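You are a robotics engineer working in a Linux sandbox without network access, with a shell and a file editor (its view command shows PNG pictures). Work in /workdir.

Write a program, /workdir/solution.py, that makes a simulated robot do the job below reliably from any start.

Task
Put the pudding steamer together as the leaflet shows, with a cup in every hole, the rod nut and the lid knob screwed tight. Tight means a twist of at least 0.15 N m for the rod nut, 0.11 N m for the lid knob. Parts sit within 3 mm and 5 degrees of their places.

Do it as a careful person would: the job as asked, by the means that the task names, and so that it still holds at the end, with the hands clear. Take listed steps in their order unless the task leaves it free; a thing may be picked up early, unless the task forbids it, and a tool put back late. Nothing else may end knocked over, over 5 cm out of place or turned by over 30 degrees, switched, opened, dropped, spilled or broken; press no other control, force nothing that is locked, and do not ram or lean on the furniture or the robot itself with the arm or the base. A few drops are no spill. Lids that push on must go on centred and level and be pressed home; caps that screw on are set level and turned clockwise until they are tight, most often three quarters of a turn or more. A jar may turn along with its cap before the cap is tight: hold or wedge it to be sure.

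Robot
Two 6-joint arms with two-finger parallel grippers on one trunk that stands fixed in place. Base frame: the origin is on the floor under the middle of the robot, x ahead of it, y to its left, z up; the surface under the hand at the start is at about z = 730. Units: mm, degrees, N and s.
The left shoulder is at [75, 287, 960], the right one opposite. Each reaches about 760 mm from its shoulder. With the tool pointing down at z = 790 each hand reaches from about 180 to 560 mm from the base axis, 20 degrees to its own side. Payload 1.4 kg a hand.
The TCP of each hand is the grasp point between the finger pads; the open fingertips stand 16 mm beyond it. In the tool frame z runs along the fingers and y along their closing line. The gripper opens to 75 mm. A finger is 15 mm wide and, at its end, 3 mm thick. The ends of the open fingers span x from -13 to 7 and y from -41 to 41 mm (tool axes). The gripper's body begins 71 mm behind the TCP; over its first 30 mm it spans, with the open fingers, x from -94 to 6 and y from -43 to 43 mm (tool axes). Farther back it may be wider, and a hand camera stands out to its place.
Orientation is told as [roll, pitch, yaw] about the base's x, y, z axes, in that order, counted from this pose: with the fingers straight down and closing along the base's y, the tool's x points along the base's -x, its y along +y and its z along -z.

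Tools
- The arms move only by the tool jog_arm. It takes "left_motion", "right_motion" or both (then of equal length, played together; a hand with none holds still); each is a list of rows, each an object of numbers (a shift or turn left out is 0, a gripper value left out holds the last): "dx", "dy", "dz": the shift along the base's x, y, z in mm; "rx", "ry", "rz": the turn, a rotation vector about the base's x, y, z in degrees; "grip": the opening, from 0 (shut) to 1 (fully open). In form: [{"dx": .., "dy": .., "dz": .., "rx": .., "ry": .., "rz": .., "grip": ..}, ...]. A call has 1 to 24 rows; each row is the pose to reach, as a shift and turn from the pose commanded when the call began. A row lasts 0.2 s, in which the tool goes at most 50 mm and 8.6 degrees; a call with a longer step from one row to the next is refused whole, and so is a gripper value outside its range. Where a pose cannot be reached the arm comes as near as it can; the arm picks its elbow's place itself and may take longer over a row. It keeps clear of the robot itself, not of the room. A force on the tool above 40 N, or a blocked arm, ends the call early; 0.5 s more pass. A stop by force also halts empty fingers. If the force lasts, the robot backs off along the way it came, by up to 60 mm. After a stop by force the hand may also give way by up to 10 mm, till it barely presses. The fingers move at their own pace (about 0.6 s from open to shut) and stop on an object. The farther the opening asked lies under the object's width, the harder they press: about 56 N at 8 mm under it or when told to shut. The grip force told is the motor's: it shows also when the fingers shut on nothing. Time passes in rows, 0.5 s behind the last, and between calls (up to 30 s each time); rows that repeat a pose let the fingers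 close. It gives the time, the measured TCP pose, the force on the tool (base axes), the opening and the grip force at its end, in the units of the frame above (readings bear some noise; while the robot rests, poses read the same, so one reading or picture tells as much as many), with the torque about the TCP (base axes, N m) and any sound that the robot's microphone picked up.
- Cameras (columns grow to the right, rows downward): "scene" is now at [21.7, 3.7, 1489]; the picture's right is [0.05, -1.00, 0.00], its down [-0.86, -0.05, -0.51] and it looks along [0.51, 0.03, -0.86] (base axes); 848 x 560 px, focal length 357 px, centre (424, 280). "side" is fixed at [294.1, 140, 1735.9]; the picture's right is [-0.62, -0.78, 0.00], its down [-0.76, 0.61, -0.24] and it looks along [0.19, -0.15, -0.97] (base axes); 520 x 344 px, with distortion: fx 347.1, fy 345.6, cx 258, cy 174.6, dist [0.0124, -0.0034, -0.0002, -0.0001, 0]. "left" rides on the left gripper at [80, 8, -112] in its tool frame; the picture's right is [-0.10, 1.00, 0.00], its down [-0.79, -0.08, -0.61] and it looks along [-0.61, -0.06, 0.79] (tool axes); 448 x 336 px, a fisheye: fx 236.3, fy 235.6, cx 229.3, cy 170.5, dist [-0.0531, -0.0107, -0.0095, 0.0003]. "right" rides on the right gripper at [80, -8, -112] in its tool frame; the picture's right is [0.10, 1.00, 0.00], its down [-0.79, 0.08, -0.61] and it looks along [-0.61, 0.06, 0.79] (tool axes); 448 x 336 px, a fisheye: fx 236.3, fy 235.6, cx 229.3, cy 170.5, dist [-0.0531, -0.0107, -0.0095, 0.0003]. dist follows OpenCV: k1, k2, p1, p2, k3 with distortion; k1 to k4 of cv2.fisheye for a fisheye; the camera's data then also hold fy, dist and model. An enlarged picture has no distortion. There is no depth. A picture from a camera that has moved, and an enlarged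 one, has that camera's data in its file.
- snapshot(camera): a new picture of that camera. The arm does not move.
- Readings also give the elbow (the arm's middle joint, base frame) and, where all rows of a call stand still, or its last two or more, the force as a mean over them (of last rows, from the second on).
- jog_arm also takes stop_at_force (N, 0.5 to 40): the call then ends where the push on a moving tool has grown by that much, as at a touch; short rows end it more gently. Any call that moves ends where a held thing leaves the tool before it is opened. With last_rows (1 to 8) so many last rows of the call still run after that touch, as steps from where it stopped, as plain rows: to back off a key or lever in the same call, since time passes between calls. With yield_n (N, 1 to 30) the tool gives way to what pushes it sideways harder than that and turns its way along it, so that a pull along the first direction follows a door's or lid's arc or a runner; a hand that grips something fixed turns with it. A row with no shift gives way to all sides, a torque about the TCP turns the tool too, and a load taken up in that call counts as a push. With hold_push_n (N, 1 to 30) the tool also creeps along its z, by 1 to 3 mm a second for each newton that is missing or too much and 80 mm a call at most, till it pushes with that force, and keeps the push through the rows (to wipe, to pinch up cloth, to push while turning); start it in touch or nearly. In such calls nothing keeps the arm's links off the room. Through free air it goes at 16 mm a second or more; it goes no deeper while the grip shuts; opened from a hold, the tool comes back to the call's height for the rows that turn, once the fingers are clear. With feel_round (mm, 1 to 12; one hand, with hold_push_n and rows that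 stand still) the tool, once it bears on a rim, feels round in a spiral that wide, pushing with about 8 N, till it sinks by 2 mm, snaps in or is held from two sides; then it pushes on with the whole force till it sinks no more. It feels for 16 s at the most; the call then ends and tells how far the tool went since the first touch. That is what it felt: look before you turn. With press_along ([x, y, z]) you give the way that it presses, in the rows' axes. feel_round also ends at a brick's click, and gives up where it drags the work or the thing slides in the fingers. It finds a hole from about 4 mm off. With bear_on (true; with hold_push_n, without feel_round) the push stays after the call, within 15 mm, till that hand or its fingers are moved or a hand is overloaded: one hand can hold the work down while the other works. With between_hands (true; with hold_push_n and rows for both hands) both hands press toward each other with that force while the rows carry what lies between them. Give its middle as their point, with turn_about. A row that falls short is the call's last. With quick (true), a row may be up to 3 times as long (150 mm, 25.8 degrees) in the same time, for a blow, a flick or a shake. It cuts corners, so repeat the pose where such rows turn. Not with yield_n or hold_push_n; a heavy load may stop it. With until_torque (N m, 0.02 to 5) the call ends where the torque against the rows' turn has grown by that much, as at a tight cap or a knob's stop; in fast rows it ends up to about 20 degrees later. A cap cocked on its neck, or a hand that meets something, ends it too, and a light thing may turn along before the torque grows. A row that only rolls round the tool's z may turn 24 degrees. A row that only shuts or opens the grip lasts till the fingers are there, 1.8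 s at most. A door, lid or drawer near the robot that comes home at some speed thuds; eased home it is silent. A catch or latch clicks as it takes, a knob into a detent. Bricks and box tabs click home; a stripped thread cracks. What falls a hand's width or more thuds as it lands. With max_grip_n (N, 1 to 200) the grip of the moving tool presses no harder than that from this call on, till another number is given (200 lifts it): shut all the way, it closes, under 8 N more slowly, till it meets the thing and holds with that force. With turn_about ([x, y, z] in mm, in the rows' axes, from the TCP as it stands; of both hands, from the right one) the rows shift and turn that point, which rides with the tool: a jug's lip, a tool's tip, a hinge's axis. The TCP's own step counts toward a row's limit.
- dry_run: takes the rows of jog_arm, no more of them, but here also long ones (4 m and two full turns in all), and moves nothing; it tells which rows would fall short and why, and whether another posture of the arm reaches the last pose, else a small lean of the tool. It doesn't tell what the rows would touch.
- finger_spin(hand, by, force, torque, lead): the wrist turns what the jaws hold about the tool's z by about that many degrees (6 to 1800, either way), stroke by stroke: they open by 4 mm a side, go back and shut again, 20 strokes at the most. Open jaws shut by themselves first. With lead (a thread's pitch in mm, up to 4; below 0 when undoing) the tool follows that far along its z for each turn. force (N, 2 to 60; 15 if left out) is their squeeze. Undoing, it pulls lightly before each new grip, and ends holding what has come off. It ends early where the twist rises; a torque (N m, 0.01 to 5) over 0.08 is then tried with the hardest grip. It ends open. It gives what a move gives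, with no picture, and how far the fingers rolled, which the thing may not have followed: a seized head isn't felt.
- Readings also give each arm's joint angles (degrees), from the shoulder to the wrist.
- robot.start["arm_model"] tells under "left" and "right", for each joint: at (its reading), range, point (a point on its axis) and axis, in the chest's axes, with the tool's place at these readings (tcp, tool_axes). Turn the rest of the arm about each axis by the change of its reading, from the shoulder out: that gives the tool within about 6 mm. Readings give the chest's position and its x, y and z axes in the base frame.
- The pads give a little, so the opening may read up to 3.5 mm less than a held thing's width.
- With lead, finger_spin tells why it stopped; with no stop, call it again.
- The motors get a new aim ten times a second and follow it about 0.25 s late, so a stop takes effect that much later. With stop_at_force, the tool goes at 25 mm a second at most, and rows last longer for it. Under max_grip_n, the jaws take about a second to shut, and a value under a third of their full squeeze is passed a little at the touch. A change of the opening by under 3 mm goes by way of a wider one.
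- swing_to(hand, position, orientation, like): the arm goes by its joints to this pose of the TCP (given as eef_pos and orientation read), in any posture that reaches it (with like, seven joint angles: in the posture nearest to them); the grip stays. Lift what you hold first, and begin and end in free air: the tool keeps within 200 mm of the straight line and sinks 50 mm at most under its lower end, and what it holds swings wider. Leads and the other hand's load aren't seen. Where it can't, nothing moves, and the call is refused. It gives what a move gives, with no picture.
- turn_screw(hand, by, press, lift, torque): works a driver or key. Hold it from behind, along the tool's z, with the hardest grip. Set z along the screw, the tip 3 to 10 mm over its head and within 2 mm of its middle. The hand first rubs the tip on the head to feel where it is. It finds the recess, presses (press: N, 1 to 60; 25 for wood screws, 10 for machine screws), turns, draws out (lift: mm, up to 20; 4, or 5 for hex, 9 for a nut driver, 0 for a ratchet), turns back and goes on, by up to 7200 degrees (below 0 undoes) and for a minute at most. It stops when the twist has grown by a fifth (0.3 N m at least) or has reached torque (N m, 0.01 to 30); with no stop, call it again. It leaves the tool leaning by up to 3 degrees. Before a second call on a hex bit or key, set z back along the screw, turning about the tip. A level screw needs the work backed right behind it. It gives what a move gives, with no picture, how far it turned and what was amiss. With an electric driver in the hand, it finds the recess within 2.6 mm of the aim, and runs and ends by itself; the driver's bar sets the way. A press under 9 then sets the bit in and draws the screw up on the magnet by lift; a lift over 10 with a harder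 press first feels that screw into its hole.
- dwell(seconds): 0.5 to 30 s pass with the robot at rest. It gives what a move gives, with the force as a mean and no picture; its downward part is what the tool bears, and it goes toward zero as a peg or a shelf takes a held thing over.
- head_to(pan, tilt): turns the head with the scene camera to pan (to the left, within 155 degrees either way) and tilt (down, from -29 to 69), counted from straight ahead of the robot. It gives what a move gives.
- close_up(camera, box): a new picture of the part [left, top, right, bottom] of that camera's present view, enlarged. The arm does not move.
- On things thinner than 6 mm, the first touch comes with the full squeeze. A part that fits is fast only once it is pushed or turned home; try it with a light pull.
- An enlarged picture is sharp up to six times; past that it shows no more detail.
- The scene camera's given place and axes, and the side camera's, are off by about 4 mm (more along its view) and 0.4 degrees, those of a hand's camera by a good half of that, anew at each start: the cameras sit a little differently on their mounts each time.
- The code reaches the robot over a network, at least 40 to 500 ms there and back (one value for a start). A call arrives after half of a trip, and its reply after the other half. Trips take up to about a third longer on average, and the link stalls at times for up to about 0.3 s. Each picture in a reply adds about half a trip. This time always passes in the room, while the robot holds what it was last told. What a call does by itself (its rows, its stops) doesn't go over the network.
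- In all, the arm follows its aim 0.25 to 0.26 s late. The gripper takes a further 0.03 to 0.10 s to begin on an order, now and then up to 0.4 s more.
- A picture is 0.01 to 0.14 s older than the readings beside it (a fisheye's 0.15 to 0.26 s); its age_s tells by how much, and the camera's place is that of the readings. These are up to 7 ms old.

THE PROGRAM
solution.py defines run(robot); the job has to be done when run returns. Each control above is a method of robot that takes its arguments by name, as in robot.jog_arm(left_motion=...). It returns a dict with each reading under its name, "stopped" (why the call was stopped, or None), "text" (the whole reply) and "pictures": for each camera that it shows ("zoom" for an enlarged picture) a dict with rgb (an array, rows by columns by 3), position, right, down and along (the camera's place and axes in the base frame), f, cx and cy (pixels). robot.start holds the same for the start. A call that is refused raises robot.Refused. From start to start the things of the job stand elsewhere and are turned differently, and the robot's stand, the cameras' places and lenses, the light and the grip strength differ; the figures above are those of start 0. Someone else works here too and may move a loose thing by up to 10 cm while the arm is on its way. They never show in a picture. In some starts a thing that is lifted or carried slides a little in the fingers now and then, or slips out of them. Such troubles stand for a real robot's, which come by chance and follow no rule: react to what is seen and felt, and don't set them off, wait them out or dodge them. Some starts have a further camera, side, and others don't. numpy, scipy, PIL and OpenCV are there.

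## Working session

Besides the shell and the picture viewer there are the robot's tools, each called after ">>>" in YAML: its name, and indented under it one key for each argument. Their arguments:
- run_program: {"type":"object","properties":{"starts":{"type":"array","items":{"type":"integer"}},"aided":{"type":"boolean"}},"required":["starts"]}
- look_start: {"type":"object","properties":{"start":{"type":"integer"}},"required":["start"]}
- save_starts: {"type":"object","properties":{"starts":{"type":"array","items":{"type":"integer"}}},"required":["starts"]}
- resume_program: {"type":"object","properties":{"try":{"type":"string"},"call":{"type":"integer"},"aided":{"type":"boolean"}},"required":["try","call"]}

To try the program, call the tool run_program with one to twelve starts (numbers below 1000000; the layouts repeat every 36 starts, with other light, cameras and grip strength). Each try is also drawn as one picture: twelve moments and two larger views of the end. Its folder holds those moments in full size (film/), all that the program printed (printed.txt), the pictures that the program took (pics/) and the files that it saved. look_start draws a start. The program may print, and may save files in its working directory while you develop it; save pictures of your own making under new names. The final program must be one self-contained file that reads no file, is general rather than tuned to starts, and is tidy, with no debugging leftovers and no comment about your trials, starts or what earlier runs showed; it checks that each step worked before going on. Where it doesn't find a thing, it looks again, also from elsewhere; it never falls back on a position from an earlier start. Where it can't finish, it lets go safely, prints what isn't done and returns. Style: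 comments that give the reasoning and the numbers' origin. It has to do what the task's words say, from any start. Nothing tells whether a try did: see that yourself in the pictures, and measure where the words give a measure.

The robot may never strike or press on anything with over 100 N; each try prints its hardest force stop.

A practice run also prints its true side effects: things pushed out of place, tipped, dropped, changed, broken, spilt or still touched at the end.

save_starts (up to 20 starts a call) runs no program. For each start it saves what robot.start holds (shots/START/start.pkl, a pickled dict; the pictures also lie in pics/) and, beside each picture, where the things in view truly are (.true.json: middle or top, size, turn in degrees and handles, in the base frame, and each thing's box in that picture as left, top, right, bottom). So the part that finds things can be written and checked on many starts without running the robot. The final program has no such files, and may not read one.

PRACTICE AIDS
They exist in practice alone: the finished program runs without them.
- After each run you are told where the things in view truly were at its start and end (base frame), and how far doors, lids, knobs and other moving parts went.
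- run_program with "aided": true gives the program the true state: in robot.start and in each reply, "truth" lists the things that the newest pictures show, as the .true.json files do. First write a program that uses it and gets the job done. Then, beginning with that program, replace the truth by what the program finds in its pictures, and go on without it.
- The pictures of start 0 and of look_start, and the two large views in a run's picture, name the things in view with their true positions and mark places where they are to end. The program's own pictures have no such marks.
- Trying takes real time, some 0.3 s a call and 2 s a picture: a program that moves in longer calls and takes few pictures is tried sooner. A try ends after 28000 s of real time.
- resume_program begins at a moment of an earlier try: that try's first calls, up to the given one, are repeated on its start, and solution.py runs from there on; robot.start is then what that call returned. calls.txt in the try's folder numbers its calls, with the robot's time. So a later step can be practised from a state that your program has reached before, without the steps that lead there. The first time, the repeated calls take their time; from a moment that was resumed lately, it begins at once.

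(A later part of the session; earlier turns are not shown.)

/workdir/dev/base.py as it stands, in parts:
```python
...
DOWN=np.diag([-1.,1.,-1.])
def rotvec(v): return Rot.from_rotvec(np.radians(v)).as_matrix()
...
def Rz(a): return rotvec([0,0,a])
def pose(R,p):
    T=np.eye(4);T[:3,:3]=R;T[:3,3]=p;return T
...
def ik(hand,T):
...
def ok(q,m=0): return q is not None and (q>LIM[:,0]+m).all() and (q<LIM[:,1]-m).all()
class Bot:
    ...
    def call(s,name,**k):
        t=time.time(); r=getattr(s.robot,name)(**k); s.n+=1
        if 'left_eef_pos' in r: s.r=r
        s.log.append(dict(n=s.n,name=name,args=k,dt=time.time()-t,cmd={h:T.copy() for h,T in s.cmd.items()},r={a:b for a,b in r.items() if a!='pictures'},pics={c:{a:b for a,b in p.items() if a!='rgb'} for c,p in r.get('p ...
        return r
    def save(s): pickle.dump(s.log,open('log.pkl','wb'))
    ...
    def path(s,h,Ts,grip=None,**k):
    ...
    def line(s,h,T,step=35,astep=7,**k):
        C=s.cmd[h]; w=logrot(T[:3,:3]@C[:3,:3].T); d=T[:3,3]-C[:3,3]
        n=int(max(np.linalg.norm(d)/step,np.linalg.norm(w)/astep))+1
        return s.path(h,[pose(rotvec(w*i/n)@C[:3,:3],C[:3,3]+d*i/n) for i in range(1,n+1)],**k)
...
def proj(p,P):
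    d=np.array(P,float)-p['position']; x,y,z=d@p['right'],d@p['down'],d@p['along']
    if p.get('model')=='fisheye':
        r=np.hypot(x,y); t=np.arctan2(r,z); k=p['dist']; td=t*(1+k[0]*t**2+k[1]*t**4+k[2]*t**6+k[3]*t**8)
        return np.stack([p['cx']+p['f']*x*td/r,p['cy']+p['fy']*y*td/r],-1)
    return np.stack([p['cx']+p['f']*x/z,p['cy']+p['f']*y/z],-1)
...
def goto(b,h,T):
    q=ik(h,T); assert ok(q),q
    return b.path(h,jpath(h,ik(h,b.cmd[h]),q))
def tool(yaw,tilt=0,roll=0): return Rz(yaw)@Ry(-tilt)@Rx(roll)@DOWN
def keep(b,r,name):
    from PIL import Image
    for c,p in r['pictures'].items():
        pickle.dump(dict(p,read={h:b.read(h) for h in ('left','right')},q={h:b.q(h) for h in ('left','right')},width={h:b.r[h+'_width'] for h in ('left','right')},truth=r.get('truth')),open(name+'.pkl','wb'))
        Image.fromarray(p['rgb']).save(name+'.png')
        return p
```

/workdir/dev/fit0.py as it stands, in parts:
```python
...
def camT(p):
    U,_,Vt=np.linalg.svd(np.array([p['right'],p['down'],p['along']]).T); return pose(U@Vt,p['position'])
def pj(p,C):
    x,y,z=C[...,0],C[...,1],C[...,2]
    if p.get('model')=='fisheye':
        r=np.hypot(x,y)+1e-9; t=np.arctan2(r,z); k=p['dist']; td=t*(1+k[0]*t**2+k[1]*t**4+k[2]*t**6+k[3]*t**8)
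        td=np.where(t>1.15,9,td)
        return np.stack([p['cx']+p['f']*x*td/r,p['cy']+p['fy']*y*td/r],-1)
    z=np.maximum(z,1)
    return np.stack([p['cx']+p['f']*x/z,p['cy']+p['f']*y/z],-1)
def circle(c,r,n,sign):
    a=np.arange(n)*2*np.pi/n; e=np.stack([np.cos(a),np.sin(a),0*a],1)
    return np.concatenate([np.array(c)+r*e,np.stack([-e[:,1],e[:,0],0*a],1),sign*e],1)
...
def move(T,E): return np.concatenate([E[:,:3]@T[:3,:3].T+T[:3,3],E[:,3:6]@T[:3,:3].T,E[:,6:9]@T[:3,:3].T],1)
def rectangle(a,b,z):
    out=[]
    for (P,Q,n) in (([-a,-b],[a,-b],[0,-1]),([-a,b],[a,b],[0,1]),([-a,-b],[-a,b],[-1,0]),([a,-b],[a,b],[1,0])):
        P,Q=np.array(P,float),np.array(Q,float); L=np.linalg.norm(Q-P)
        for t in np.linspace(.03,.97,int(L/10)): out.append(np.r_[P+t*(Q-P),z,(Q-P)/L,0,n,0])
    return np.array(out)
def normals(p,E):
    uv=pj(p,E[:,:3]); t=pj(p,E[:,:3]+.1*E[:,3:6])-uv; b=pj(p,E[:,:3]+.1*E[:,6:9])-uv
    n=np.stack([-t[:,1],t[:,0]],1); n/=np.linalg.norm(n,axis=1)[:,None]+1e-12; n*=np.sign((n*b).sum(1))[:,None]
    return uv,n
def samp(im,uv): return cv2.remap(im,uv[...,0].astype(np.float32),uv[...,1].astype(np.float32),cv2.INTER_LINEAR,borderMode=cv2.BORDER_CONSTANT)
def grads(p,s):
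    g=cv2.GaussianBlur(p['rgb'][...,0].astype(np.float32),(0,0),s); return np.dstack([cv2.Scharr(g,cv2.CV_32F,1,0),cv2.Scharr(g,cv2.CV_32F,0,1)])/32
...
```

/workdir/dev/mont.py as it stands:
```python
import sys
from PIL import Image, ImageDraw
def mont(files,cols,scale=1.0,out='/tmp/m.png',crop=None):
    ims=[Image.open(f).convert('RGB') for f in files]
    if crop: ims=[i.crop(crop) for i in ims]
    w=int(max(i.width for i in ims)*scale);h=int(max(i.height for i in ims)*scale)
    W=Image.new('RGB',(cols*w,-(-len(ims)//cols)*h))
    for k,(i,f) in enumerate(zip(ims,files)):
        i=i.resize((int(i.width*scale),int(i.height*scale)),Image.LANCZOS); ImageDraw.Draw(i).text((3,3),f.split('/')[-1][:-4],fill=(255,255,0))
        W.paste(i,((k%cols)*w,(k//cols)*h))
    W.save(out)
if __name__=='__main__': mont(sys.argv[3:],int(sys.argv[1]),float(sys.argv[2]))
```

View /tmp/m.png

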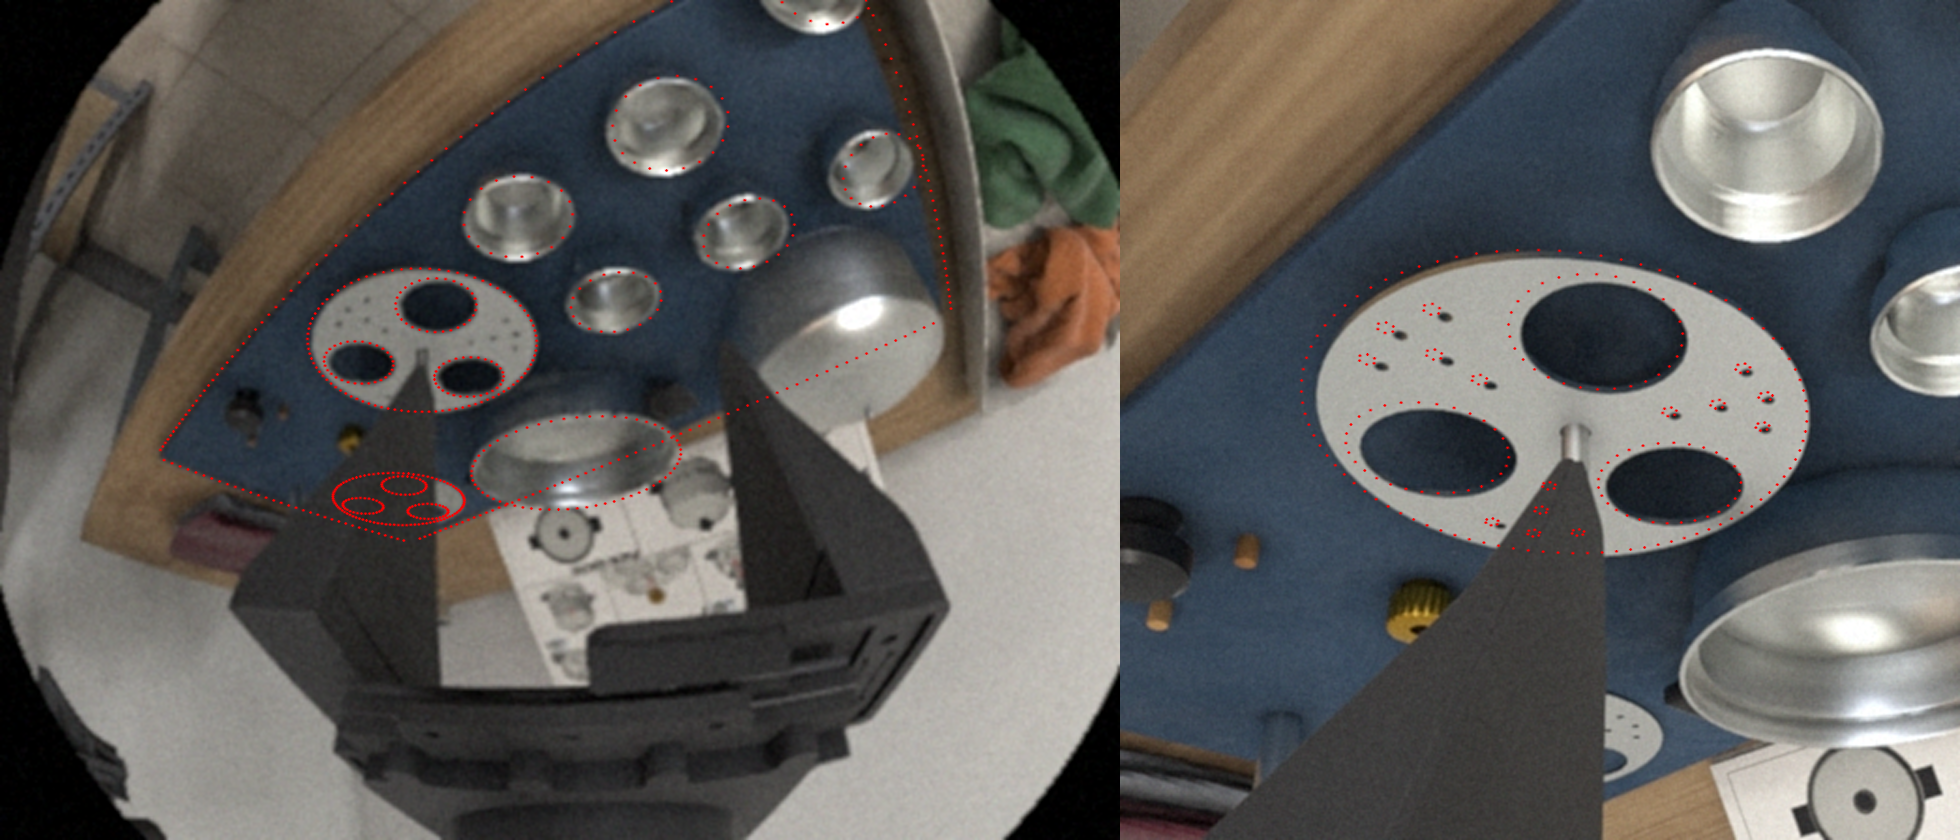

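```bash
cd /workdir/dev; cat > ba.py <<'EOF'
from fit0 import *
import os,sys
def measure(p,G,Ec,w):
    H,Wd=G.shape[:2]; uv,n=normals(p,Ec)
    ins=(uv[:,0]>3)&(uv[:,0]<Wd-4)&(uv[:,1]>3)&(uv[:,1]<H-4); uv=np.where(ins[:,None],uv,0); n=np.where(ins[:,None],n,0)
    s=np.arange(-w,w+.01,.25); g=(samp(G,uv[:,None]+s[None,:,None]*n[:,None])*n[:,None]).sum(2)
    k=g.argmax(1); good=ins&(k>0)&(k<len(s)-1)&(g.max(1)>4); k=np.clip(k,1,len(s)-2); i=np.arange(len(k))
    a,b,c=g[i,k-1],g[i,k],g[i,k+1]; d=np.where(good,s[k]+.25*.5*(a-c)/(a-2*b+c-1e-9),0)
    return uv,n,d,good
run=sys.argv[1]; D=f'../runs/{run}/'
res=pickle.load(open(D+'res.pkl','rb'))
truth=pickle.load(open(D+'scene.pkl','rb'))['truth']
th=[t for t in truth if t['name'] in ('footed tier','flat tier','steamer pan','pudding cup')]
names=['zf','zflat','panR','panz','cupR','cupz','bx','by','tierR','holeR']
x=np.r_[23,2,81,46,24.5,32,320,170,69,22,np.zeros(3*len(th))]
def tier2(z,R,r):
    return np.concatenate([circle([0,0,z],R,90,-1)]+[circle([41*np.cos(a),41*np.sin(a),z],r,30,1) for a in np.radians([0,120,240])])
def build(x):
    out=[move(pose(Rz(-90),[515,-20,742]),rectangle(320,170,0)*np.r_[x[6]/320,x[7]/170,np.ones(7)])]
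    for i,t in enumerate(th):
        o=x[10+3*i:13+3*i]; T=pose(Rz(t['yaw']+90+o[2]),[t['centre'][0]+o[0],t['centre'][1]+o[1],742]); n=t['name']
        out.append(move(T,tier2(x[0],x[8],x[9]) if n=='footed tier' else tier2(x[1],x[8],x[9]) if n=='flat tier' else circle([0,0,x[3]],x[2],60,-1) if n=='steamer pan' else circle([0,0,x[5]],x[4],24,-1)))
    return np.concatenate(out)
V={}
for (h,n),d in res.items():
    if d['ni']<180: continue
    ps=[pickle.load(open(D+f'{h}{n:02d}{z}.pkl','rb')) for z in ('','z') if os.path.exists(D+f'{h}{n:02d}{z}.pkl')]
    V[h,n]=[(p,grads(p,.8),np.linalg.inv(d['cam0'])@camT(p)) for p in ps]
x0=x.copy(); prior=np.r_[1e-3,100,1e-3,1e-3,1e-3,1e-3,1e-3,1e-3,1e-3,1e-3,np.tile([5,5,5],len(th))]
for it,w in enumerate([4,4,4,3,3,3,3,2,2,2,2,1.5,1.5,1.5]):
    E=build(x); dE=[]
    for j in range(len(x)):
        e=np.zeros(len(x));e[j]=.01; dE.append((build(x+e)-E)[:,:3]/.01)
    dE=np.array(dE); S=np.diag(prior); g=prior*(x0-x); back={}; tot=0
    for key,views in V.items():
        Jc=[];Jx=[];ds=[];ws=[]
        for p,G,dT in views:
            Ti=np.linalg.inv(res[key]['cam']@dT); Ec=move(Ti,E); ww=w*(1 if 'model' in p else 2); uv,n,d,good=measure(p,G,Ec,ww)
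            Ec,uv,n,d=Ec[good],uv[good],n[good],d[good]
            Jp=np.stack([((pj(p,Ec[:,:3]+e*.01)-uv)*n).sum(1)/.01 for e in np.eye(3)],1)
            Jc.append(np.c_[Jp,np.cross(Ec[:,:3],Jp)*np.pi/180]); Jx.append(np.einsum('ni,jni->nj',Jp@Ti[:3,:3],dE[:,good])); ds.append(d); ws.append(1/(1+(d/(ww/3))**2)**2)
        Jc,Jx,d,wt=map(np.concatenate,(Jc,Jx,ds,ws)); A=np.linalg.inv(Jc.T@(Jc*wt[:,None])+np.eye(6)*1e-3); B=Jc.T@(Jx*wt[:,None]); bc=Jc.T@(wt*d)
        S+=Jx.T@(Jx*wt[:,None])-B.T@A@B; g+=Jx.T@(wt*d)-B.T@A@bc; back[key]=(A,B,bc); tot+=(abs(d)<.5).sum(); res[key]['ni']=(abs(d)<.8).sum(); res[key]['C']=A*.1
    dx=np.linalg.solve(S,g); x+=dx
    for key,(A,B,bc) in back.items():
        c=A@(bc-B@dx); r=res[key]; r['cam']=r['cam']@np.linalg.inv(pose(rotvec(c[3:]),c[:3])); r['T']=r['cam']@np.linalg.inv(r['cam0'])@r['read']
    if it%4==1: print(it,tot,dict(zip(names,x.round(2).tolist())))
print([(t['name'][:8],t['yaw'],x[10+3*i:13+3*i].round(1).tolist()) for i,t in enumerate(th)])
pickle.dump(res,open(D+'res.pkl','wb'))
EOF
python3 ba.py 004_start6; python3 ba.py 004_start0; python3 err1.py | grep -v '^[0-9]* \['; python3 err0.py
```

```text
1 27236 {'zf': 28.61, 'zflat': 3.71, 'panR': 81.93, 'panz': 47.89, 'cupR': 25.99, 'cupz': 34.39, 'bx': 322.34, 'by': 170.84, 'tierR': 69.28, 'holeR': 21.41}
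5 29837 {'zf': 29.37, 'zflat': 3.84, 'panR': 81.87, 'panz': 48.43, 'cupR': 26.13, 'cupz': 35.02, 'bx': 321.47, 'by': 170.9, 'tierR': 69.2, 'holeR': 21.5}
9 29929 {'zf': 28.96, 'zflat': 3.44, 'panR': 81.79, 'panz': 48.09, 'cupR': 26.11, 'cupz': 34.65, 'bx': 320.88, 'by': 170.71, 'tierR': 69.19, 'holeR': 21.53}
13 29764 {'zf': 28.42, 'zflat': 3.09, 'panR': 81.69, 'panz': 47.7, 'cupR': 26.08, 'cupz': 34.11, 'bx': 320.34, 'by': 170.59, 'tierR': 69.18, 'holeR': 21.55}
[('steamer ', -90.0, [1.4, 0.1, 0.0]), ('footed t', -90.0, [0.7, 0.2, -0.0]), ('flat tie', -90.0, [1.6, -1.0, -0.1]), ('pudding ', 136.0, [0.9, -0.0, -0.0]), ('pudding ', 90.0, [0.5, 0.3, -0.0]), ('pudding ', 90.0, [0.6, 0.3, 0.0]), ('pudding ', 90.0, [0.5, 0.0, -0.0]), ('pudding ', 90.0, [0.6, 0.1, -0.0]), ('pudding ', 90.0, [0.8, 0.3, 0.0])]
1 27800 {'zf': 28.68, 'zflat': 3.9, 'panR': 81.74, 'panz': 47.77, 'cupR': 25.98, 'cupz': 34.45, 'bx': 321.65, 'by': 170.81, 'tierR': 69.2, 'holeR': 21.48}
5 31201 {'zf': 28.92, 'zflat': 3.89, 'panR': 81.85, 'panz': 47.93, 'cupR': 26.12, 'cupz': 34.58, 'bx': 320.89, 'by': 171.07, 'tierR': 69.16, 'holeR': 21.55}
9 31472 {'zf': 28.11, 'zflat': 3.36, 'panR': 81.82, 'panz': 47.31, 'cupR': 26.11, 'cupz': 33.77, 'bx': 320.03, 'by': 170.91, 'tierR': 69.15, 'holeR': 21.58}
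13 31500 {'zf': 27.3, 'zflat': 2.93, 'panR': 81.76, 'panz': 46.71, 'cupR': 26.1, 'cupz': 32.93, 'bx': 319.33, 'by': 170.86, 'tierR': 69.15, 'holeR': 21.6}
[('steamer ', 178.0, [1.8, 0.1, 0.0]), ('footed t', -90.0, [1.0, 0.1, 0.1]), ('flat tie', -173.0, [1.8, -0.5, -0.2]), ('pudding ', -7.0, [0.5, -0.1, -0.0]), ('pudding ', 81.0, [0.6, 0.1, -0.0]), ('pudding ', 90.0, [0.7, 0.2, 0.0]), ('pudding ', 90.0, [0.5, 0.1, -0.0]), ('pudding ', 90.0, [0.6, 0.1, -0.0]), ('pudding ', 90.0, [1.0, 0.3, 0.0])]
004_start6 left 31 mean [0.83 4.24 0.29 1.42 0.99 1.49] sd [1.33 1.88 1.96 0.4  0.42 0.16] noise [0.11 0.12 0.09 0.02 0.02 0.02]
   P         loo [0.82 1.11 1.4  0.28 0.29 0.18]
   W         loo [0.84 0.88 1.72 0.28 0.27 0.17]
   Q         loo [0.95 0.87 1.07 0.19 0.16 0.18]
   P+z+x     loo [0.92 0.85 0.93 0.15 0.16 0.21]
   Q+cs      loo [0.94 0.91 0.71 0.19 0.17 0.2 ]
   P+S       loo [1.03 5.12 1.58 1.64 1.29 1.8 ]
   P+z+x+S   loo [0.9  2.94 2.91 0.62 1.21 0.86]
004_start6 right 34 mean [ 0.75 -6.06  0.89 -1.92  1.84  3.62] sd [3.63 3.88 4.26 0.85 0.77 0.19] noise [0.19 0.22 0.11 0.04 0.03 0.02]
   P         loo [3.61 3.02 4.7  0.89 0.79 0.22]
   W         loo [3.27 2.6  4.94 0.87 0.82 0.21]
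   Q         loo [2.55 2.14 3.77 0.55 0.63 0.18]
   P+z+x     loo [2.65 2.08 3.7  0.44 0.6  0.2 ]
   Q+cs      loo [2.55 2.   3.84 0.58 0.66 0.17]
   P+S       loo [4.31 2.65 5.62 1.03 0.71 0.2 ]
   P+z+x+S   loo [2.94 2.21 4.35 0.49 0.66 0.19]
004_start0 left 31 mean [-0.33 -1.8   3.97  0.22 -1.58  1.79] sd [1.04 1.39 1.22 0.39 0.3  0.12] noise [0.11 0.12 0.08 0.02 0.02 0.02]
   P         loo [1.17 1.36 1.06 0.36 0.32 0.14]
   W         loo [1.17 1.27 1.1  0.29 0.32 0.13]
   Q         loo [1.11 0.8  0.5  0.13 0.14 0.12]
   P+z+x     loo [0.84 0.8  0.62 0.11 0.15 0.12]
   Q+cs      loo [0.95 0.8  0.49 0.13 0.15 0.13]
   P+S       loo [1.33 1.89 2.73 0.42 1.23 1.35]
   P+z+x+S   loo [0.9  1.83 0.86 0.57 0.74 0.28]
004_start0 right 33 mean [ 1.08 -1.42  1.55 -0.   -0.63 -1.86] sd [0.96 0.86 1.18 0.34 0.3  0.12] noise [0.17 0.2  0.1  0.03 0.03 0.02]
   P         loo [1.11 0.9  0.91 0.38 0.28 0.13]
   W         loo [1.02 0.92 1.16 0.36 0.31 0.13]
   Q         loo [0.68 0.86 0.69 0.13 0.14 0.15]
   P+z+x     loo [0.61 0.75 0.65 0.12 0.13 0.15]
   Q+cs      loo [0.71 0.79 0.63 0.12 0.14 0.14]
   P+S       loo [1.2  0.78 0.86 0.35 0.26 0.1 ]
   P+z+x+S   loo [0.71 0.5  0.6  0.1  0.14 0.1 ]
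004_start6 left 32 off+toolp [0.74 2.33 1.59 0.18 0.15 0.19] 
      [-0.3  0.9 -1.3  2.1  1.1  0.9 -0.8 -0.5 -0.1]
004_start6 left 32 off+toolp+toolr [0.74 2.3  1.57 0.16 0.14 0.2 ] 
      [-0.3  0.8 -1.3  1.9  1.1  0.7 -0.7 -0.7 -0.1  0.1  0.1 -0.2]
004_start6 left 32 off+toolp+toolr+base [0.91 0.76 0.68 0.15 0.1  0.17] 
      [-0.5  0.5  0.4  1.1  0.6  0.8  0.2 -0.2 -1.6  0.1 -0.  -0.7  4.3 -3.3  4.6  0.4 -0.6 -0.6]
004_start6 left 32 off+grav+toolp+toolr [0.6  2.27 1.74 0.17 0.15 0.19] 
      [-0.3  0.7 -2.   2.1  1.1  0.7 -0.   0.1  0.5 -0.7  3.2 -0.6 -0.7  1.4  0.   0.1 -0.2]
004_start6 left 32 off+grav+toolp+toolr+base [0.89 0.71 0.67 0.12 0.13 0.18] 
      [-0.5 -0.3  1.   1.1  0.6  0.8  0.1 -0.1  0.6  1.1  6.5  0.3 -0.2  1.1  0.1  0.1 -0.7  4.8 -3.7  5.6  0.4 -0.7 -0.6]
004_start6 left 32 off+grav+gain+toolp+toolr+base [0.63 0.79 0.82 0.13 0.15 0.16] 
      [-0.5  1.6 -0.4  1.1  0.5  0.8 -0.2  0.2 -0.  -1.2 -0.7 -0.2  0.9 -0.4 -0.7 -1.7 -0.1  0.  -0.1  1.2  0.   0.  -0.7  4.3 -3.3  7.2  0.4 -0.7 -0.6]
004_start6 right 35 off+toolp [2.53 4.38 2.45 0.23 0.31 0.11] 
      [-0.7  1.5 -2.7  3.7 -0.4 -4.5  0.2  0.3 -0.2]
004_start6 right 35 off+toolp+toolr [2.52 4.31 2.49 0.25 0.26 0.12] 
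      [-0.6  1.5 -2.8  3.8 -0.3 -2.6  0.2 -1.1 -0.2 -0.1 -0.  -1.8]
004_start6 right 35 off+toolp+toolr+base [0.78 1.38 0.57 0.19 0.24 0.16] 
      [-1.1  0.2  0.1  2.7 -0.5 -2.3  2.2 -0.7 -6.2 -0.1 -0.2 -1.8 10.2  7.3  0.1 -0.1 -0.4  0.7]
004_start6 right 35 off+grav+toolp+toolr [2.53 4.2  1.14 0.2  0.27 0.11] 
      [-0.7  2.6 -5.3  3.8 -0.4 -2.7 -0.1  0.4  0.4 -0.6  2.9  0.4 -1.2 -0.2 -0.1 -0.2 -1.7]
004_start6 right 35 off+grav+toolp+toolr+base [0.78 1.38 0.66 0.14 0.17 0.12] 
      [-1.1 -1.4  1.7  3.4 -0.6 -2.4  0.1 -0.4  1.2  1.1  4.3  2.2 -0.8 -2.8 -0.1 -0.2 -1.8 11.7  8.3 -2.7 -0.  -0.5  0.7]
004_start6 right 35 off+grav+gain+toolp+toolr+base [0.67 1.44 0.75 0.14 0.19 0.14] 
      [-1.1  0.8  0.   2.6 -0.6 -2.4 -0.1  0.   1.5 -1.1  3.8 -0.1  1.4  0.   0.6 -1.6 -0.   2.  -0.8 -1.6 -0.1 -0.3 -1.8 10.8  7.8  2.1 -0.  -0.5  0.7]
004_start0 left 32 off+toolp [0.9  0.86 1.36 0.29 0.18 0.11] 
      [ 0.7 -0.3  0.5 -1.4  1.8  2.   1.3 -0.9 -4.1]
004_start0 left 32 off+toolp+toolr [0.9  0.83 1.3  0.23 0.16 0.11] 
      [ 0.7 -0.2  0.3 -1.1  1.8  1.5  1.1 -1.3 -4.1 -0.  -0.2 -0.5]
004_start0 left 32 off+toolp+toolr+base [0.85 0.7  0.39 0.09 0.08 0.12] 
      [ 0.4  0.5  0.  -1.1  1.3  1.3  0.9 -1.1 -2.5  0.  -0.1 -0.5 -0.8  0.5  4.8  0.1 -0.7  0.1]
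004_start0 left 32 off+grav+toolp+toolr [0.79 0.82 1.16 0.25 0.14 0.12] 
      [ 0.7 -1.1  1.4 -1.1  1.8  1.5  0.1 -0.2  0.4  0.4  2.1  1.  -1.4 -1.8 -0.  -0.1 -0.5]
004_start0 left 32 off+grav+toolp+toolr+base [0.76 0.61 0.42 0.09 0.08 0.13] 
      [ 0.4 -0.2  1.  -1.1  1.3  1.3  0.  -0.2  0.5  0.8  4.5  1.  -1.1 -0.9  0.  -0.  -0.5 -0.2  0.   4.9  0.1 -0.8  0.1]
004_start0 left 32 off+grav+gain+toolp+toolr+base [0.46 0.61 0.3  0.08 0.07 0.13] 
      [ 0.4  0.4  0.6 -1.   1.2  1.3 -0.  -0.1  0.2  0.2  3.6 -0.   0.2 -0.3 -0.4 -0.4 -0.   0.9 -1.1 -1.   0.  -0.1 -0.5 -0.2  0.   5.2  0.1 -0.8  0.1]
004_start0 right 34 off+toolp [0.5  1.08 0.84 0.15 0.22 0.12] 
      [ 0.2 -0.   0.3 -0.8  0.9  1.9  0.4 -2.3 -2.8]
004_start0 right 34 off+toolp+toolr [0.49 0.95 1.04 0.18 0.08 0.13] 
      [ 0.3  0.1  0.2 -0.6  1.1  0.5  0.4 -1.2 -2.9 -0.3 -0.1  1.4]
004_start0 right 34 off+toolp+toolr+base [0.53 0.72 0.61 0.14 0.09 0.11] 
      [ 0.1  0.5  0.3 -0.7  0.8  0.6  0.5 -1.3 -3.2 -0.3 -0.1  1.6  0.7  0.5  3.7 -0.2 -0.6  0.3]
004_start0 right 34 off+grav+toolp+toolr [0.56 0.85 0.77 0.14 0.1  0.12] 
      [ 0.3 -0.6  0.7 -0.5  1.1  0.5  0.  -0.1  0.4  0.5  4.2  0.3 -1.2 -1.  -0.2 -0.1  1.4]
004_start0 right 34 off+grav+toolp+toolr+base [0.49 0.59 0.46 0.08 0.14 0.13] 
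      [ 0.  -0.6  1.1 -0.4  0.7  0.6  0.1 -0.2  0.5  1.4  2.3  0.6 -1.3 -1.2 -0.2 -0.   1.6  1.9  1.5  2.4 -0.1 -0.7  0.3]
004_start0 right 34 off+grav+gain+toolp+toolr+base [0.36 0.68 0.41 0.09 0.12 0.12] 
      [ 0.  -0.2  1.  -0.5  0.7  0.5  0.  -0.1  0.1  1.5  5.8 -0.1 -0.  -0.3 -0.5  0.1  0.1  0.6 -1.3 -1.4 -0.2 -0.   1.6  1.6  1.3  2.8 -0.1 -0.7  0.3]
```

```bash
cd /workdir; cat > solution.py <<'EOF'
import sys,os; sys.path.insert(0,'/workdir/dev')
from base import *
def run(robot):
    b=Bot(robot)
    park={h:pose(DOWN,[230,s*430,1000]) for h,s in (('left',1),('right',-1))}
    for h in park: goto(b,h,park[h])
    b.call('head_to',pan=0,tilt=55)
    r=b.call('snapshot',camera='scene'); p=keep(b,r,'scene'); truth=r['truth']
    def th(n,i=0): return np.array([t for t in truth if t['name']==n][i]['centre'])
    def zoom(h,P,size,name,p):
        u,v=proj(p,P); w=max(37,236*size/np.linalg.norm(P-p['position']))
        keep(b,b.call('close_up',camera=h,box=[int(max(0,u-w)),int(max(0,v-w)),int(min(447,u+w)),int(min(335,v+w))]),name)
    def view(h,P,name,size,back=45,up=55,tilt=28,extra=()):
        s=1 if h=='left' else -1
        psi=np.degrees(np.arctan2(P[1]-300*s,P[0]-60)); e=Rz(psi)@[1,0,0]
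        T=pose(tool(psi,tilt),P-back*e+[0,0,up]); H=T.copy(); H[2,3]=920
        goto(b,h,H); b.line(h,T); b.call('dwell',seconds=.5)
        p=keep(b,b.call('snapshot',camera=h),name); zoom(h,P,size,name+'z',p)
        for i,(Q,sz) in enumerate(extra): zoom(h,Q,sz,name+f'z{i}',p)
        b.line(h,H)
    view('right',th('spacer tube'),'tube',35,up=25,back=35)
    view('right',th('rod nut'),'nut',30,up=25,back=30,tilt=28)
    view('right',th('flat tier'),'flat',90,up=50,back=20,tilt=25,extra=[(th('flat tier')+[0,0,3],25)])
    view('right',th('steamer pan'),'pan',100,up=100,back=30,tilt=20)
    view('right',th('footed tier'),'foot',90,up=85,back=40,tilt=25,extra=[(th('footed tier')+[0,0,38],20)])
    view('right',th('lid knob'),'knob',30,up=35,back=20,tilt=20)
    # gripper seen from the head
    for i,T in enumerate([pose(tool(90,0),[400,-100,1000]),pose(tool(80,40),[400,0,1000]),pose(tool(0,40),[450,-150,1000])]):
        goto(b,'right',T); p=b.call('snapshot',camera='scene')['pictures']['scene']; u,v=proj(p,T[:3,3]-80*T[:3,2])
        keep(b,b.call('close_up',camera='scene',box=[int(u-135),int(v-90),int(u+135),int(v+90)]),f'grip{i}')
    for g in (1,.5,.1,0):
        b.path('right',[b.cmd['right']],grip=g); print(g,b.r['right_width'],b.r['right_gripper_force'])
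        p=keep(b,b.call('snapshot',camera='right'),f'fing{g}'); 
        keep(b,b.call('close_up',camera='right',box=[140,110,330,260]),f'fing{g}z')
    b.path('right',[b.cmd['right']],grip=1)
    goto(b,'right',park['right'])
    view('left',th('domed lid')+[0,0,20],'lid',100,up=65,back=30,tilt=25,extra=[(th('domed lid')+[0,0,43],20)])
    view('left',th('pudding cup',1),'cup',45,up=40,back=35,tilt=25)
    goto(b,'left',park['left'])
    b.save()
EOF
```

```text
(no output)
```

>>> run_program:
  starts: [6]
  aided: true

```text
start 6: the program crashed; ended at 28 s after 23 calls; force stops 0; side effects: none; picture: runs/005_start6/film.png
truly, at the start (base frame, mm): steamer pan middle [590.0, -20.0, 765.0], turned -90.0 degrees; footed tier middle [423.0, -10.0, 788.0], turned -90.0 degrees; spacer tube middle [491.0, -286.0, 762.0], turned 110.0 degrees; flat tier middle [590.0, -242.0, 750.0], turned -90.0 degrees; pudding cup middle [348.0, 275.0, 758.0], turned 136.0 degrees; pudding cup middle [382.0, 182.0, 758.0], turned 90.0 degrees; pudding cup middle [382.0, 101.0, 758.0], turned 90.0 degrees; pudding cup middle [463.0, 263.0, 758.0], turned 90.0 degrees; pudding cup middle [463.0, 182.0, 758.0], turned 90.0 degrees; pudding cup middle [463.0, 101.0, 758.0], turned 90.0 degrees; domed lid middle [595.0, 202.0, 791.0], turned 90.0 degrees; rod nut middle [469.0, -150.0, 751.0], turned -100.0 degrees; lid knob middle [374.0, -167.0, 756.0], turned 168.0 degrees; steamer board middle [515.0, -20.0, 741.0], turned -90.0 degrees; green t-shirt middle [486.0, 440.0, 760.0], its own corners (two of the hem, then the upper outer ends) [[507.0, 485.0, 736.0], [472.0, 433.0, 761.0], [575.0, 529.0, 736.0], [403.0, 470.0, 735.0]], the middle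 of its top edge [583.0, 360.0, 737.0], 20% lying open; folded maroon t-shirt middle [535.0, -473.0, 761.0], turned -89.0 degrees
truly, at the end (base frame, mm): steamer pan middle [590.0, -20.0, 765.0], turned -90.0 degrees; footed tier middle [423.0, -10.0, 788.0], turned -90.0 degrees; spacer tube middle [491.0, -286.0, 762.0], turned 110.0 degrees; flat tier middle [590.0, -242.0, 750.0], turned -90.0 degrees; pudding cup middle [348.0, 275.0, 758.0], turned 136.0 degrees; pudding cup middle [382.0, 182.0, 758.0], turned 90.0 degrees; pudding cup middle [382.0, 101.0, 758.0], turned 90.0 degrees; pudding cup middle [463.0, 263.0, 758.0], turned 90.0 degrees; pudding cup middle [463.0, 182.0, 758.0], turned 90.0 degrees; pudding cup middle [463.0, 101.0, 758.0], turned 90.0 degrees; domed lid middle [595.0, 202.0, 791.0], turned 90.0 degrees; rod nut middle [469.0, -150.0, 751.0], turned -100.0 degrees; lid knob middle [374.0, -167.0, 756.0], turned 168.0 degrees; folded maroon t-shirt middle [535.0, -473.0, 761.0], turned -89.0 degrees; folded grey t-shirt middle [543.0, -468.0, 740.0], turned -91.0 degrees; steamer board middle [515.0, -20.0, 741.0], turned -90.0 degrees
Traceback (most recent call last):
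  File "solution.py", line 24, in run
    view('right',th('steamer pan'),'pan',100,up=100,back=30,tilt=20)
    ~~~~^^^^^^^^^^^^^^^^^^^^^^^^^^^^^^^^^^^^^^^^^^^^^^^^^^^^^^^^^^^^
  File "solution.py", line 17, in view
    goto(b,h,H); b.line(h,T); b.call('dwell',seconds=.5)
    ~~~~^^^^^^^
  File "/workdir/dev/base.py", line 76, in goto
    q=ik(h,T); assert ok(q),q
                      ~~^^^
AssertionError: None
```

```bash
cd /workdir/runs/005_start6; python3 ../../dev/mont.py 4 1 {tubez,nutz,flatz0,panz,footz,footz0,knobz,lidz,lidz0,cupz,fing1z,fing0z}.png; cp /tmp/m.png /tmp/m2.png;  python3 ../../dev/mont.py 3 .75 grip?.png
```

```text
Traceback (most recent call last):
  File "/workdir/runs/005_start6/../../dev/mont.py", line 12, in <module>
    if __name__=='__main__': mont(sys.argv[3:],int(sys.argv[1]),float(sys.argv[2]))
                             ~~~~^^^^^^^^^^^^^^^^^^^^^^^^^^^^^^^^^^^^^^^^^^^^^^^^^^
  File "/workdir/runs/005_start6/../../dev/mont.py", line 4, in mont
    ims=[Image.open(f).convert('RGB') for f in files]
         ~~~~~~~~~~^^^
FileNotFoundError: [Errno 2] No such file or directory: 'panz.png'
Traceback (most recent call last):
  File "/workdir/runs/005_start6/../../dev/mont.py", line 12, in <module>
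    if __name__=='__main__': mont(sys.argv[3:],int(sys.argv[1]),float(sys.argv[2]))
                             ~~~~^^^^^^^^^^^^^^^^^^^^^^^^^^^^^^^^^^^^^^^^^^^^^^^^^^
  File "/workdir/runs/005_start6/../../dev/mont.py", line 4, in mont
    ims=[Image.open(f).convert('RGB') for f in files]
         ~~~~~~~~~~^^^
FileNotFoundError: [Errno 2] No such file or directory: 'grip?.png'
```

View /tmp/m2.png

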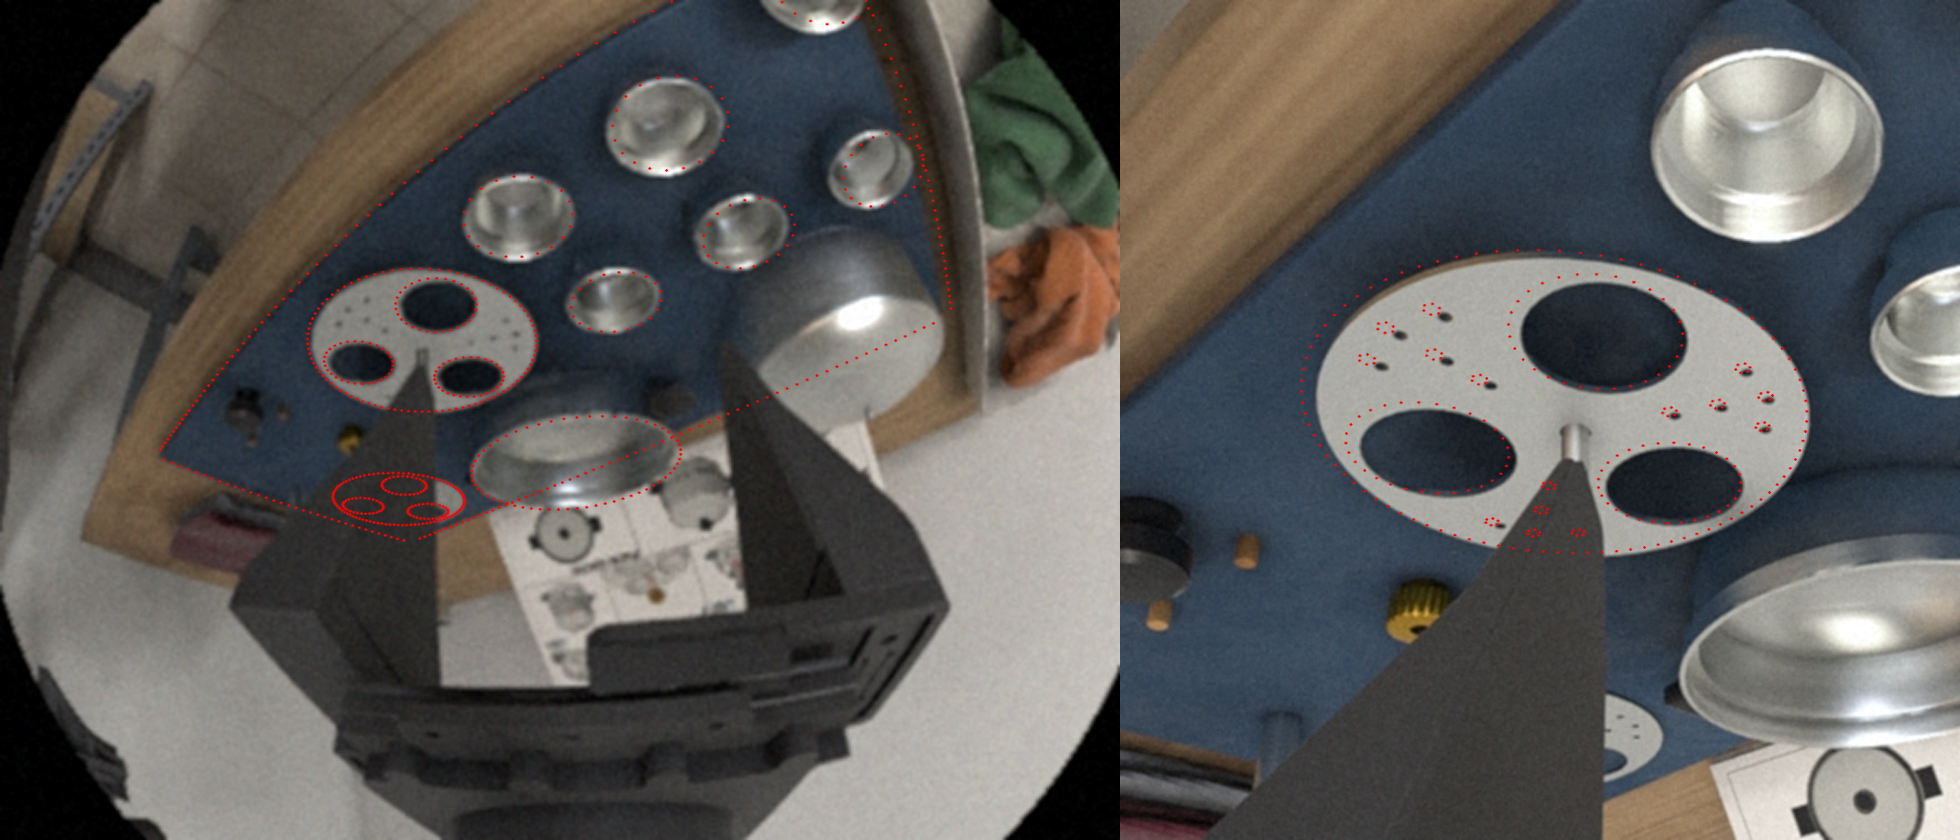

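View /tmp/m.png

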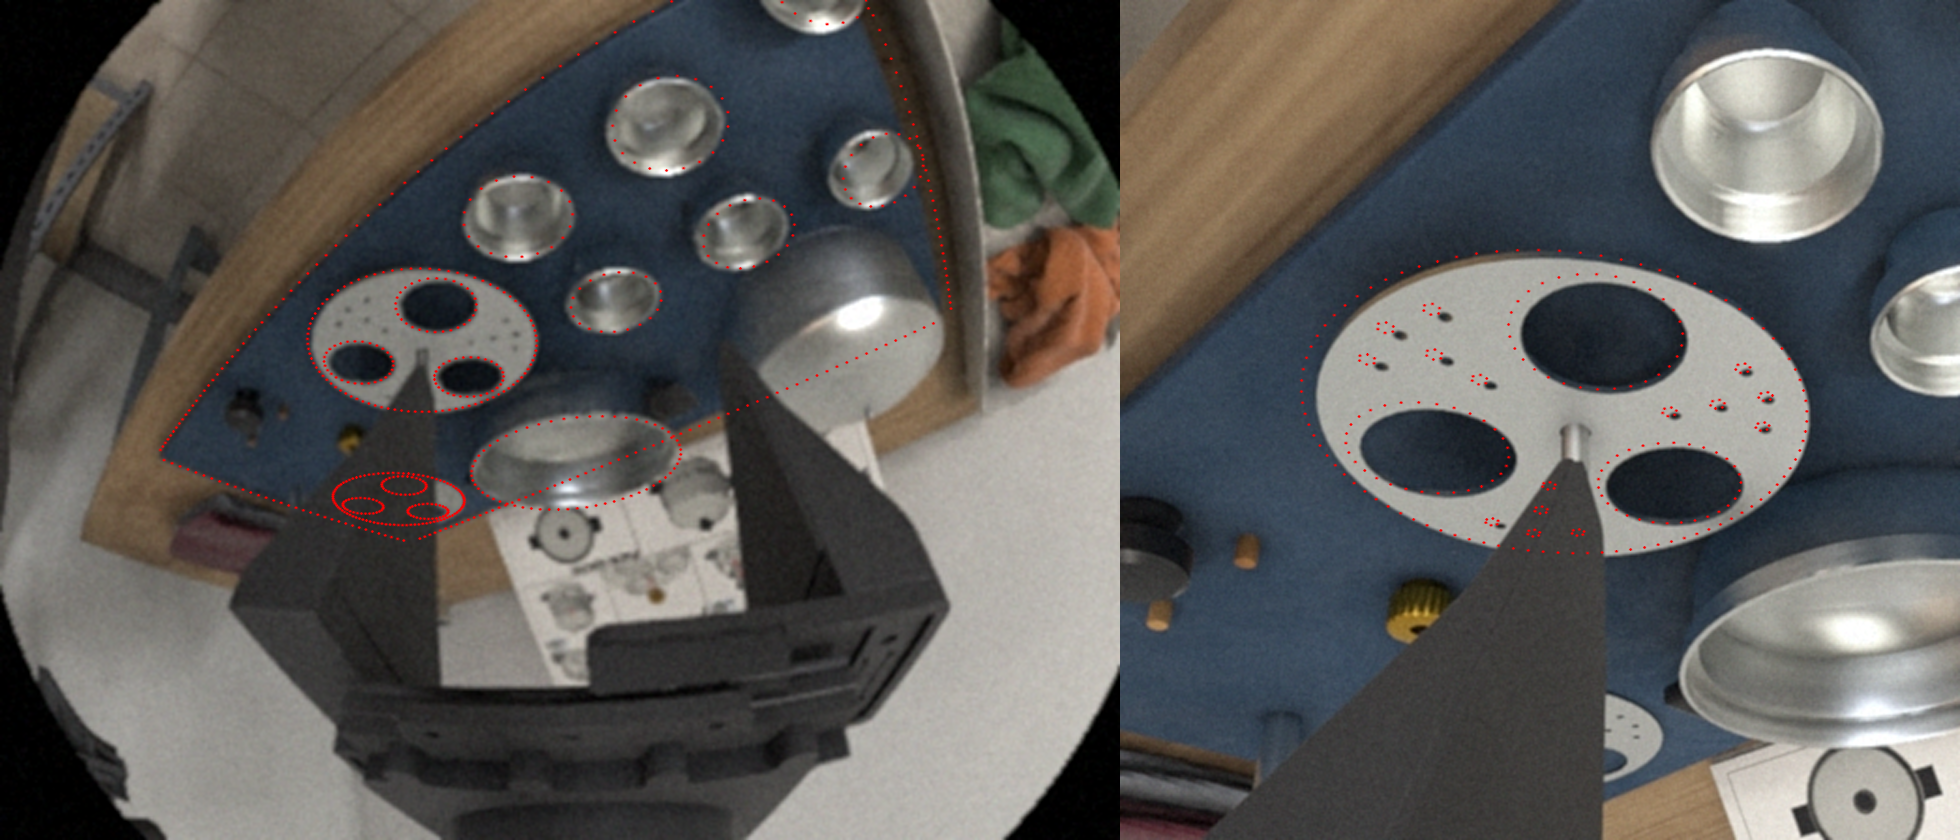

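```bash
cd /workdir; rm -f /tmp/m*.png; sed -i "s/'pan',100,up=100,back=30,tilt=20/'pan',100,up=110,back=50,tilt=30/; s/'lid',100,up=65,back=30,tilt=25/'lid',100,up=65,back=30,tilt=30/" solution.py; python3 -c "
import sys; sys.path.insert(0,'dev')
from base import *
for T in [pose(tool(90,0),[400,-100,1000]),pose(tool(80,40),[400,0,1000]),pose(tool(0,40),[450,-150,1000])]: print(ik('right',T),ok(ik('right',T)))"
```

```text
[ 35.67  36.03  52.37  91.6   90.   -54.33] False
[ 34.85  19.73  81.56  48.1   62.89 -37.6 ] True
[ 25.34   7.32  98.07  37.43 105.97  19.94] True
```

>>> run_program:
  starts: [6]
  aided: true

```text
start 6: the program crashed; ended at 45 s after 42 calls; force stops 0; side effects: none; picture: runs/006_start6/film.png
truly, at the start (base frame, mm): steamer pan middle [590.0, -20.0, 765.0], turned -90.0 degrees; footed tier middle [423.0, -10.0, 788.0], turned -90.0 degrees; spacer tube middle [491.0, -286.0, 762.0], turned 110.0 degrees; flat tier middle [590.0, -242.0, 750.0], turned -90.0 degrees; pudding cup middle [348.0, 275.0, 758.0], turned 136.0 degrees; pudding cup middle [382.0, 182.0, 758.0], turned 90.0 degrees; pudding cup middle [382.0, 101.0, 758.0], turned 90.0 degrees; pudding cup middle [463.0, 263.0, 758.0], turned 90.0 degrees; pudding cup middle [463.0, 182.0, 758.0], turned 90.0 degrees; pudding cup middle [463.0, 101.0, 758.0], turned 90.0 degrees; domed lid middle [595.0, 202.0, 791.0], turned 90.0 degrees; rod nut middle [469.0, -150.0, 751.0], turned -100.0 degrees; lid knob middle [374.0, -167.0, 756.0], turned 168.0 degrees; steamer board middle [515.0, -20.0, 741.0], turned -90.0 degrees; green t-shirt middle [486.0, 440.0, 760.0], its own corners (two of the hem, then the upper outer ends) [[507.0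, 485.0, 736.0], [472.0, 433.0, 761.0], [575.0, 529.0, 736.0], [403.0, 470.0, 735.0]], the middle of its top edge [583.0, 360.0, 737.0], 20% lying open; folded maroon t-shirt middle [535.0, -473.0, 761.0], turned -89.0 degrees
truly, at the end (base frame, mm): steamer pan middle [590.0, -20.0, 765.0], turned -90.0 degrees; footed tier middle [423.0, -10.0, 788.0], turned -90.0 degrees; spacer tube middle [491.0, -286.0, 762.0], turned 110.0 degrees; flat tier middle [590.0, -242.0, 750.0], turned -90.0 degrees; pudding cup middle [348.0, 275.0, 758.0], turned 136.0 degrees; pudding cup middle [382.0, 182.0, 758.0], turned 90.0 degrees; pudding cup middle [382.0, 101.0, 758.0], turned 90.0 degrees; pudding cup middle [463.0, 263.0, 758.0], turned 90.0 degrees; pudding cup middle [463.0, 182.0, 758.0], turned 90.0 degrees; pudding cup middle [463.0, 101.0, 758.0], turned 90.0 degrees; domed lid middle [595.0, 202.0, 791.0], turned 90.0 degrees; rod nut middle [469.0, -150.0, 751.0], turned -100.0 degrees; lid knob middle [374.0, -167.0, 756.0], turned 168.0 degrees; steamer board middle [515.0, -20.0, 741.0], turned -90.0 degrees; green t-shirt middle [486.0, 440.0, 760.0], its own corners (two of the hem, then the upper outer ends) [[507.0, 485.0, 736.0], [472.0, 433.0, 761.0], [575.0, 529.0, 736.0], [403.0, 470.0, 735.0]], the middle of its top edge [583.0, 360.0, 737.0], 20% lying open; folded maroon t-shirt middle [535.0, -473.0, 761.0], turned -89.0 degrees
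Traceback (most recent call last):
  File "solution.py", line 29, in run
    goto(b,'right',T); p=b.call('snapshot',camera='scene')['pictures']['scene']; u,v=proj(p,T[:3,3]-80*T[:3,2])
    ~~~~^^^^^^^^^^^^^
  File "/workdir/dev/base.py", line 76, in goto
    q=ik(h,T); assert ok(q),q
                      ~~^^^
AssertionError: [ 35.67  36.03  52.37  91.6   90.   -54.33]
```

```bash
cd /workdir/runs/006_start6; python3 ../../dev/mont.py 4 1 {tubez,nutz,flatz0,panz,footz,footz0,knobz,lidz,lidz0,cupz,fing1z,fing0z}.png; mv /tmp/m.png /tmp/m2.png;  python3 ../../dev/mont.py 3 .75 grip?.png
```

```text
Traceback (most recent call last):
  File "/workdir/runs/006_start6/../../dev/mont.py", line 12, in <module>
    if __name__=='__main__': mont(sys.argv[3:],int(sys.argv[1]),float(sys.argv[2]))
                             ~~~~^^^^^^^^^^^^^^^^^^^^^^^^^^^^^^^^^^^^^^^^^^^^^^^^^^
  File "/workdir/runs/006_start6/../../dev/mont.py", line 4, in mont
    ims=[Image.open(f).convert('RGB') for f in files]
         ~~~~~~~~~~^^^
FileNotFoundError: [Errno 2] No such file or directory: 'lidz.png'
mv: cannot stat '/tmp/m.png': No such file or directory
Traceback (most recent call last):
  File "/workdir/runs/006_start6/../../dev/mont.py", line 12, in <module>
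    if __name__=='__main__': mont(sys.argv[3:],int(sys.argv[1]),float(sys.argv[2]))
                             ~~~~^^^^^^^^^^^^^^^^^^^^^^^^^^^^^^^^^^^^^^^^^^^^^^^^^^
  File "/workdir/runs/006_start6/../../dev/mont.py", line 4, in mont
    ims=[Image.open(f).convert('RGB') for f in files]
         ~~~~~~~~~~^^^
FileNotFoundError: [Errno 2] No such file or directory: 'grip?.png'
```

View /tmp/m2.png

```text
The path /tmp/m2.png does not exist. Please provide a valid path.
```

View /tmp/m.png

```text
The path /tmp/m.png does not exist. Please provide a valid path.
```

```bash
cd /workdir; sed -i "s/pose(tool(90,0),\[400,-100,1000\])/pose(tool(90,0),[330,-100,950])/" solution.py; python3 -c "
import sys; sys.path.insert(0,'dev')
from base import *
print(ok(ik('right',pose(tool(90,0),[330,-100,950]))))"
```

```text
True
```

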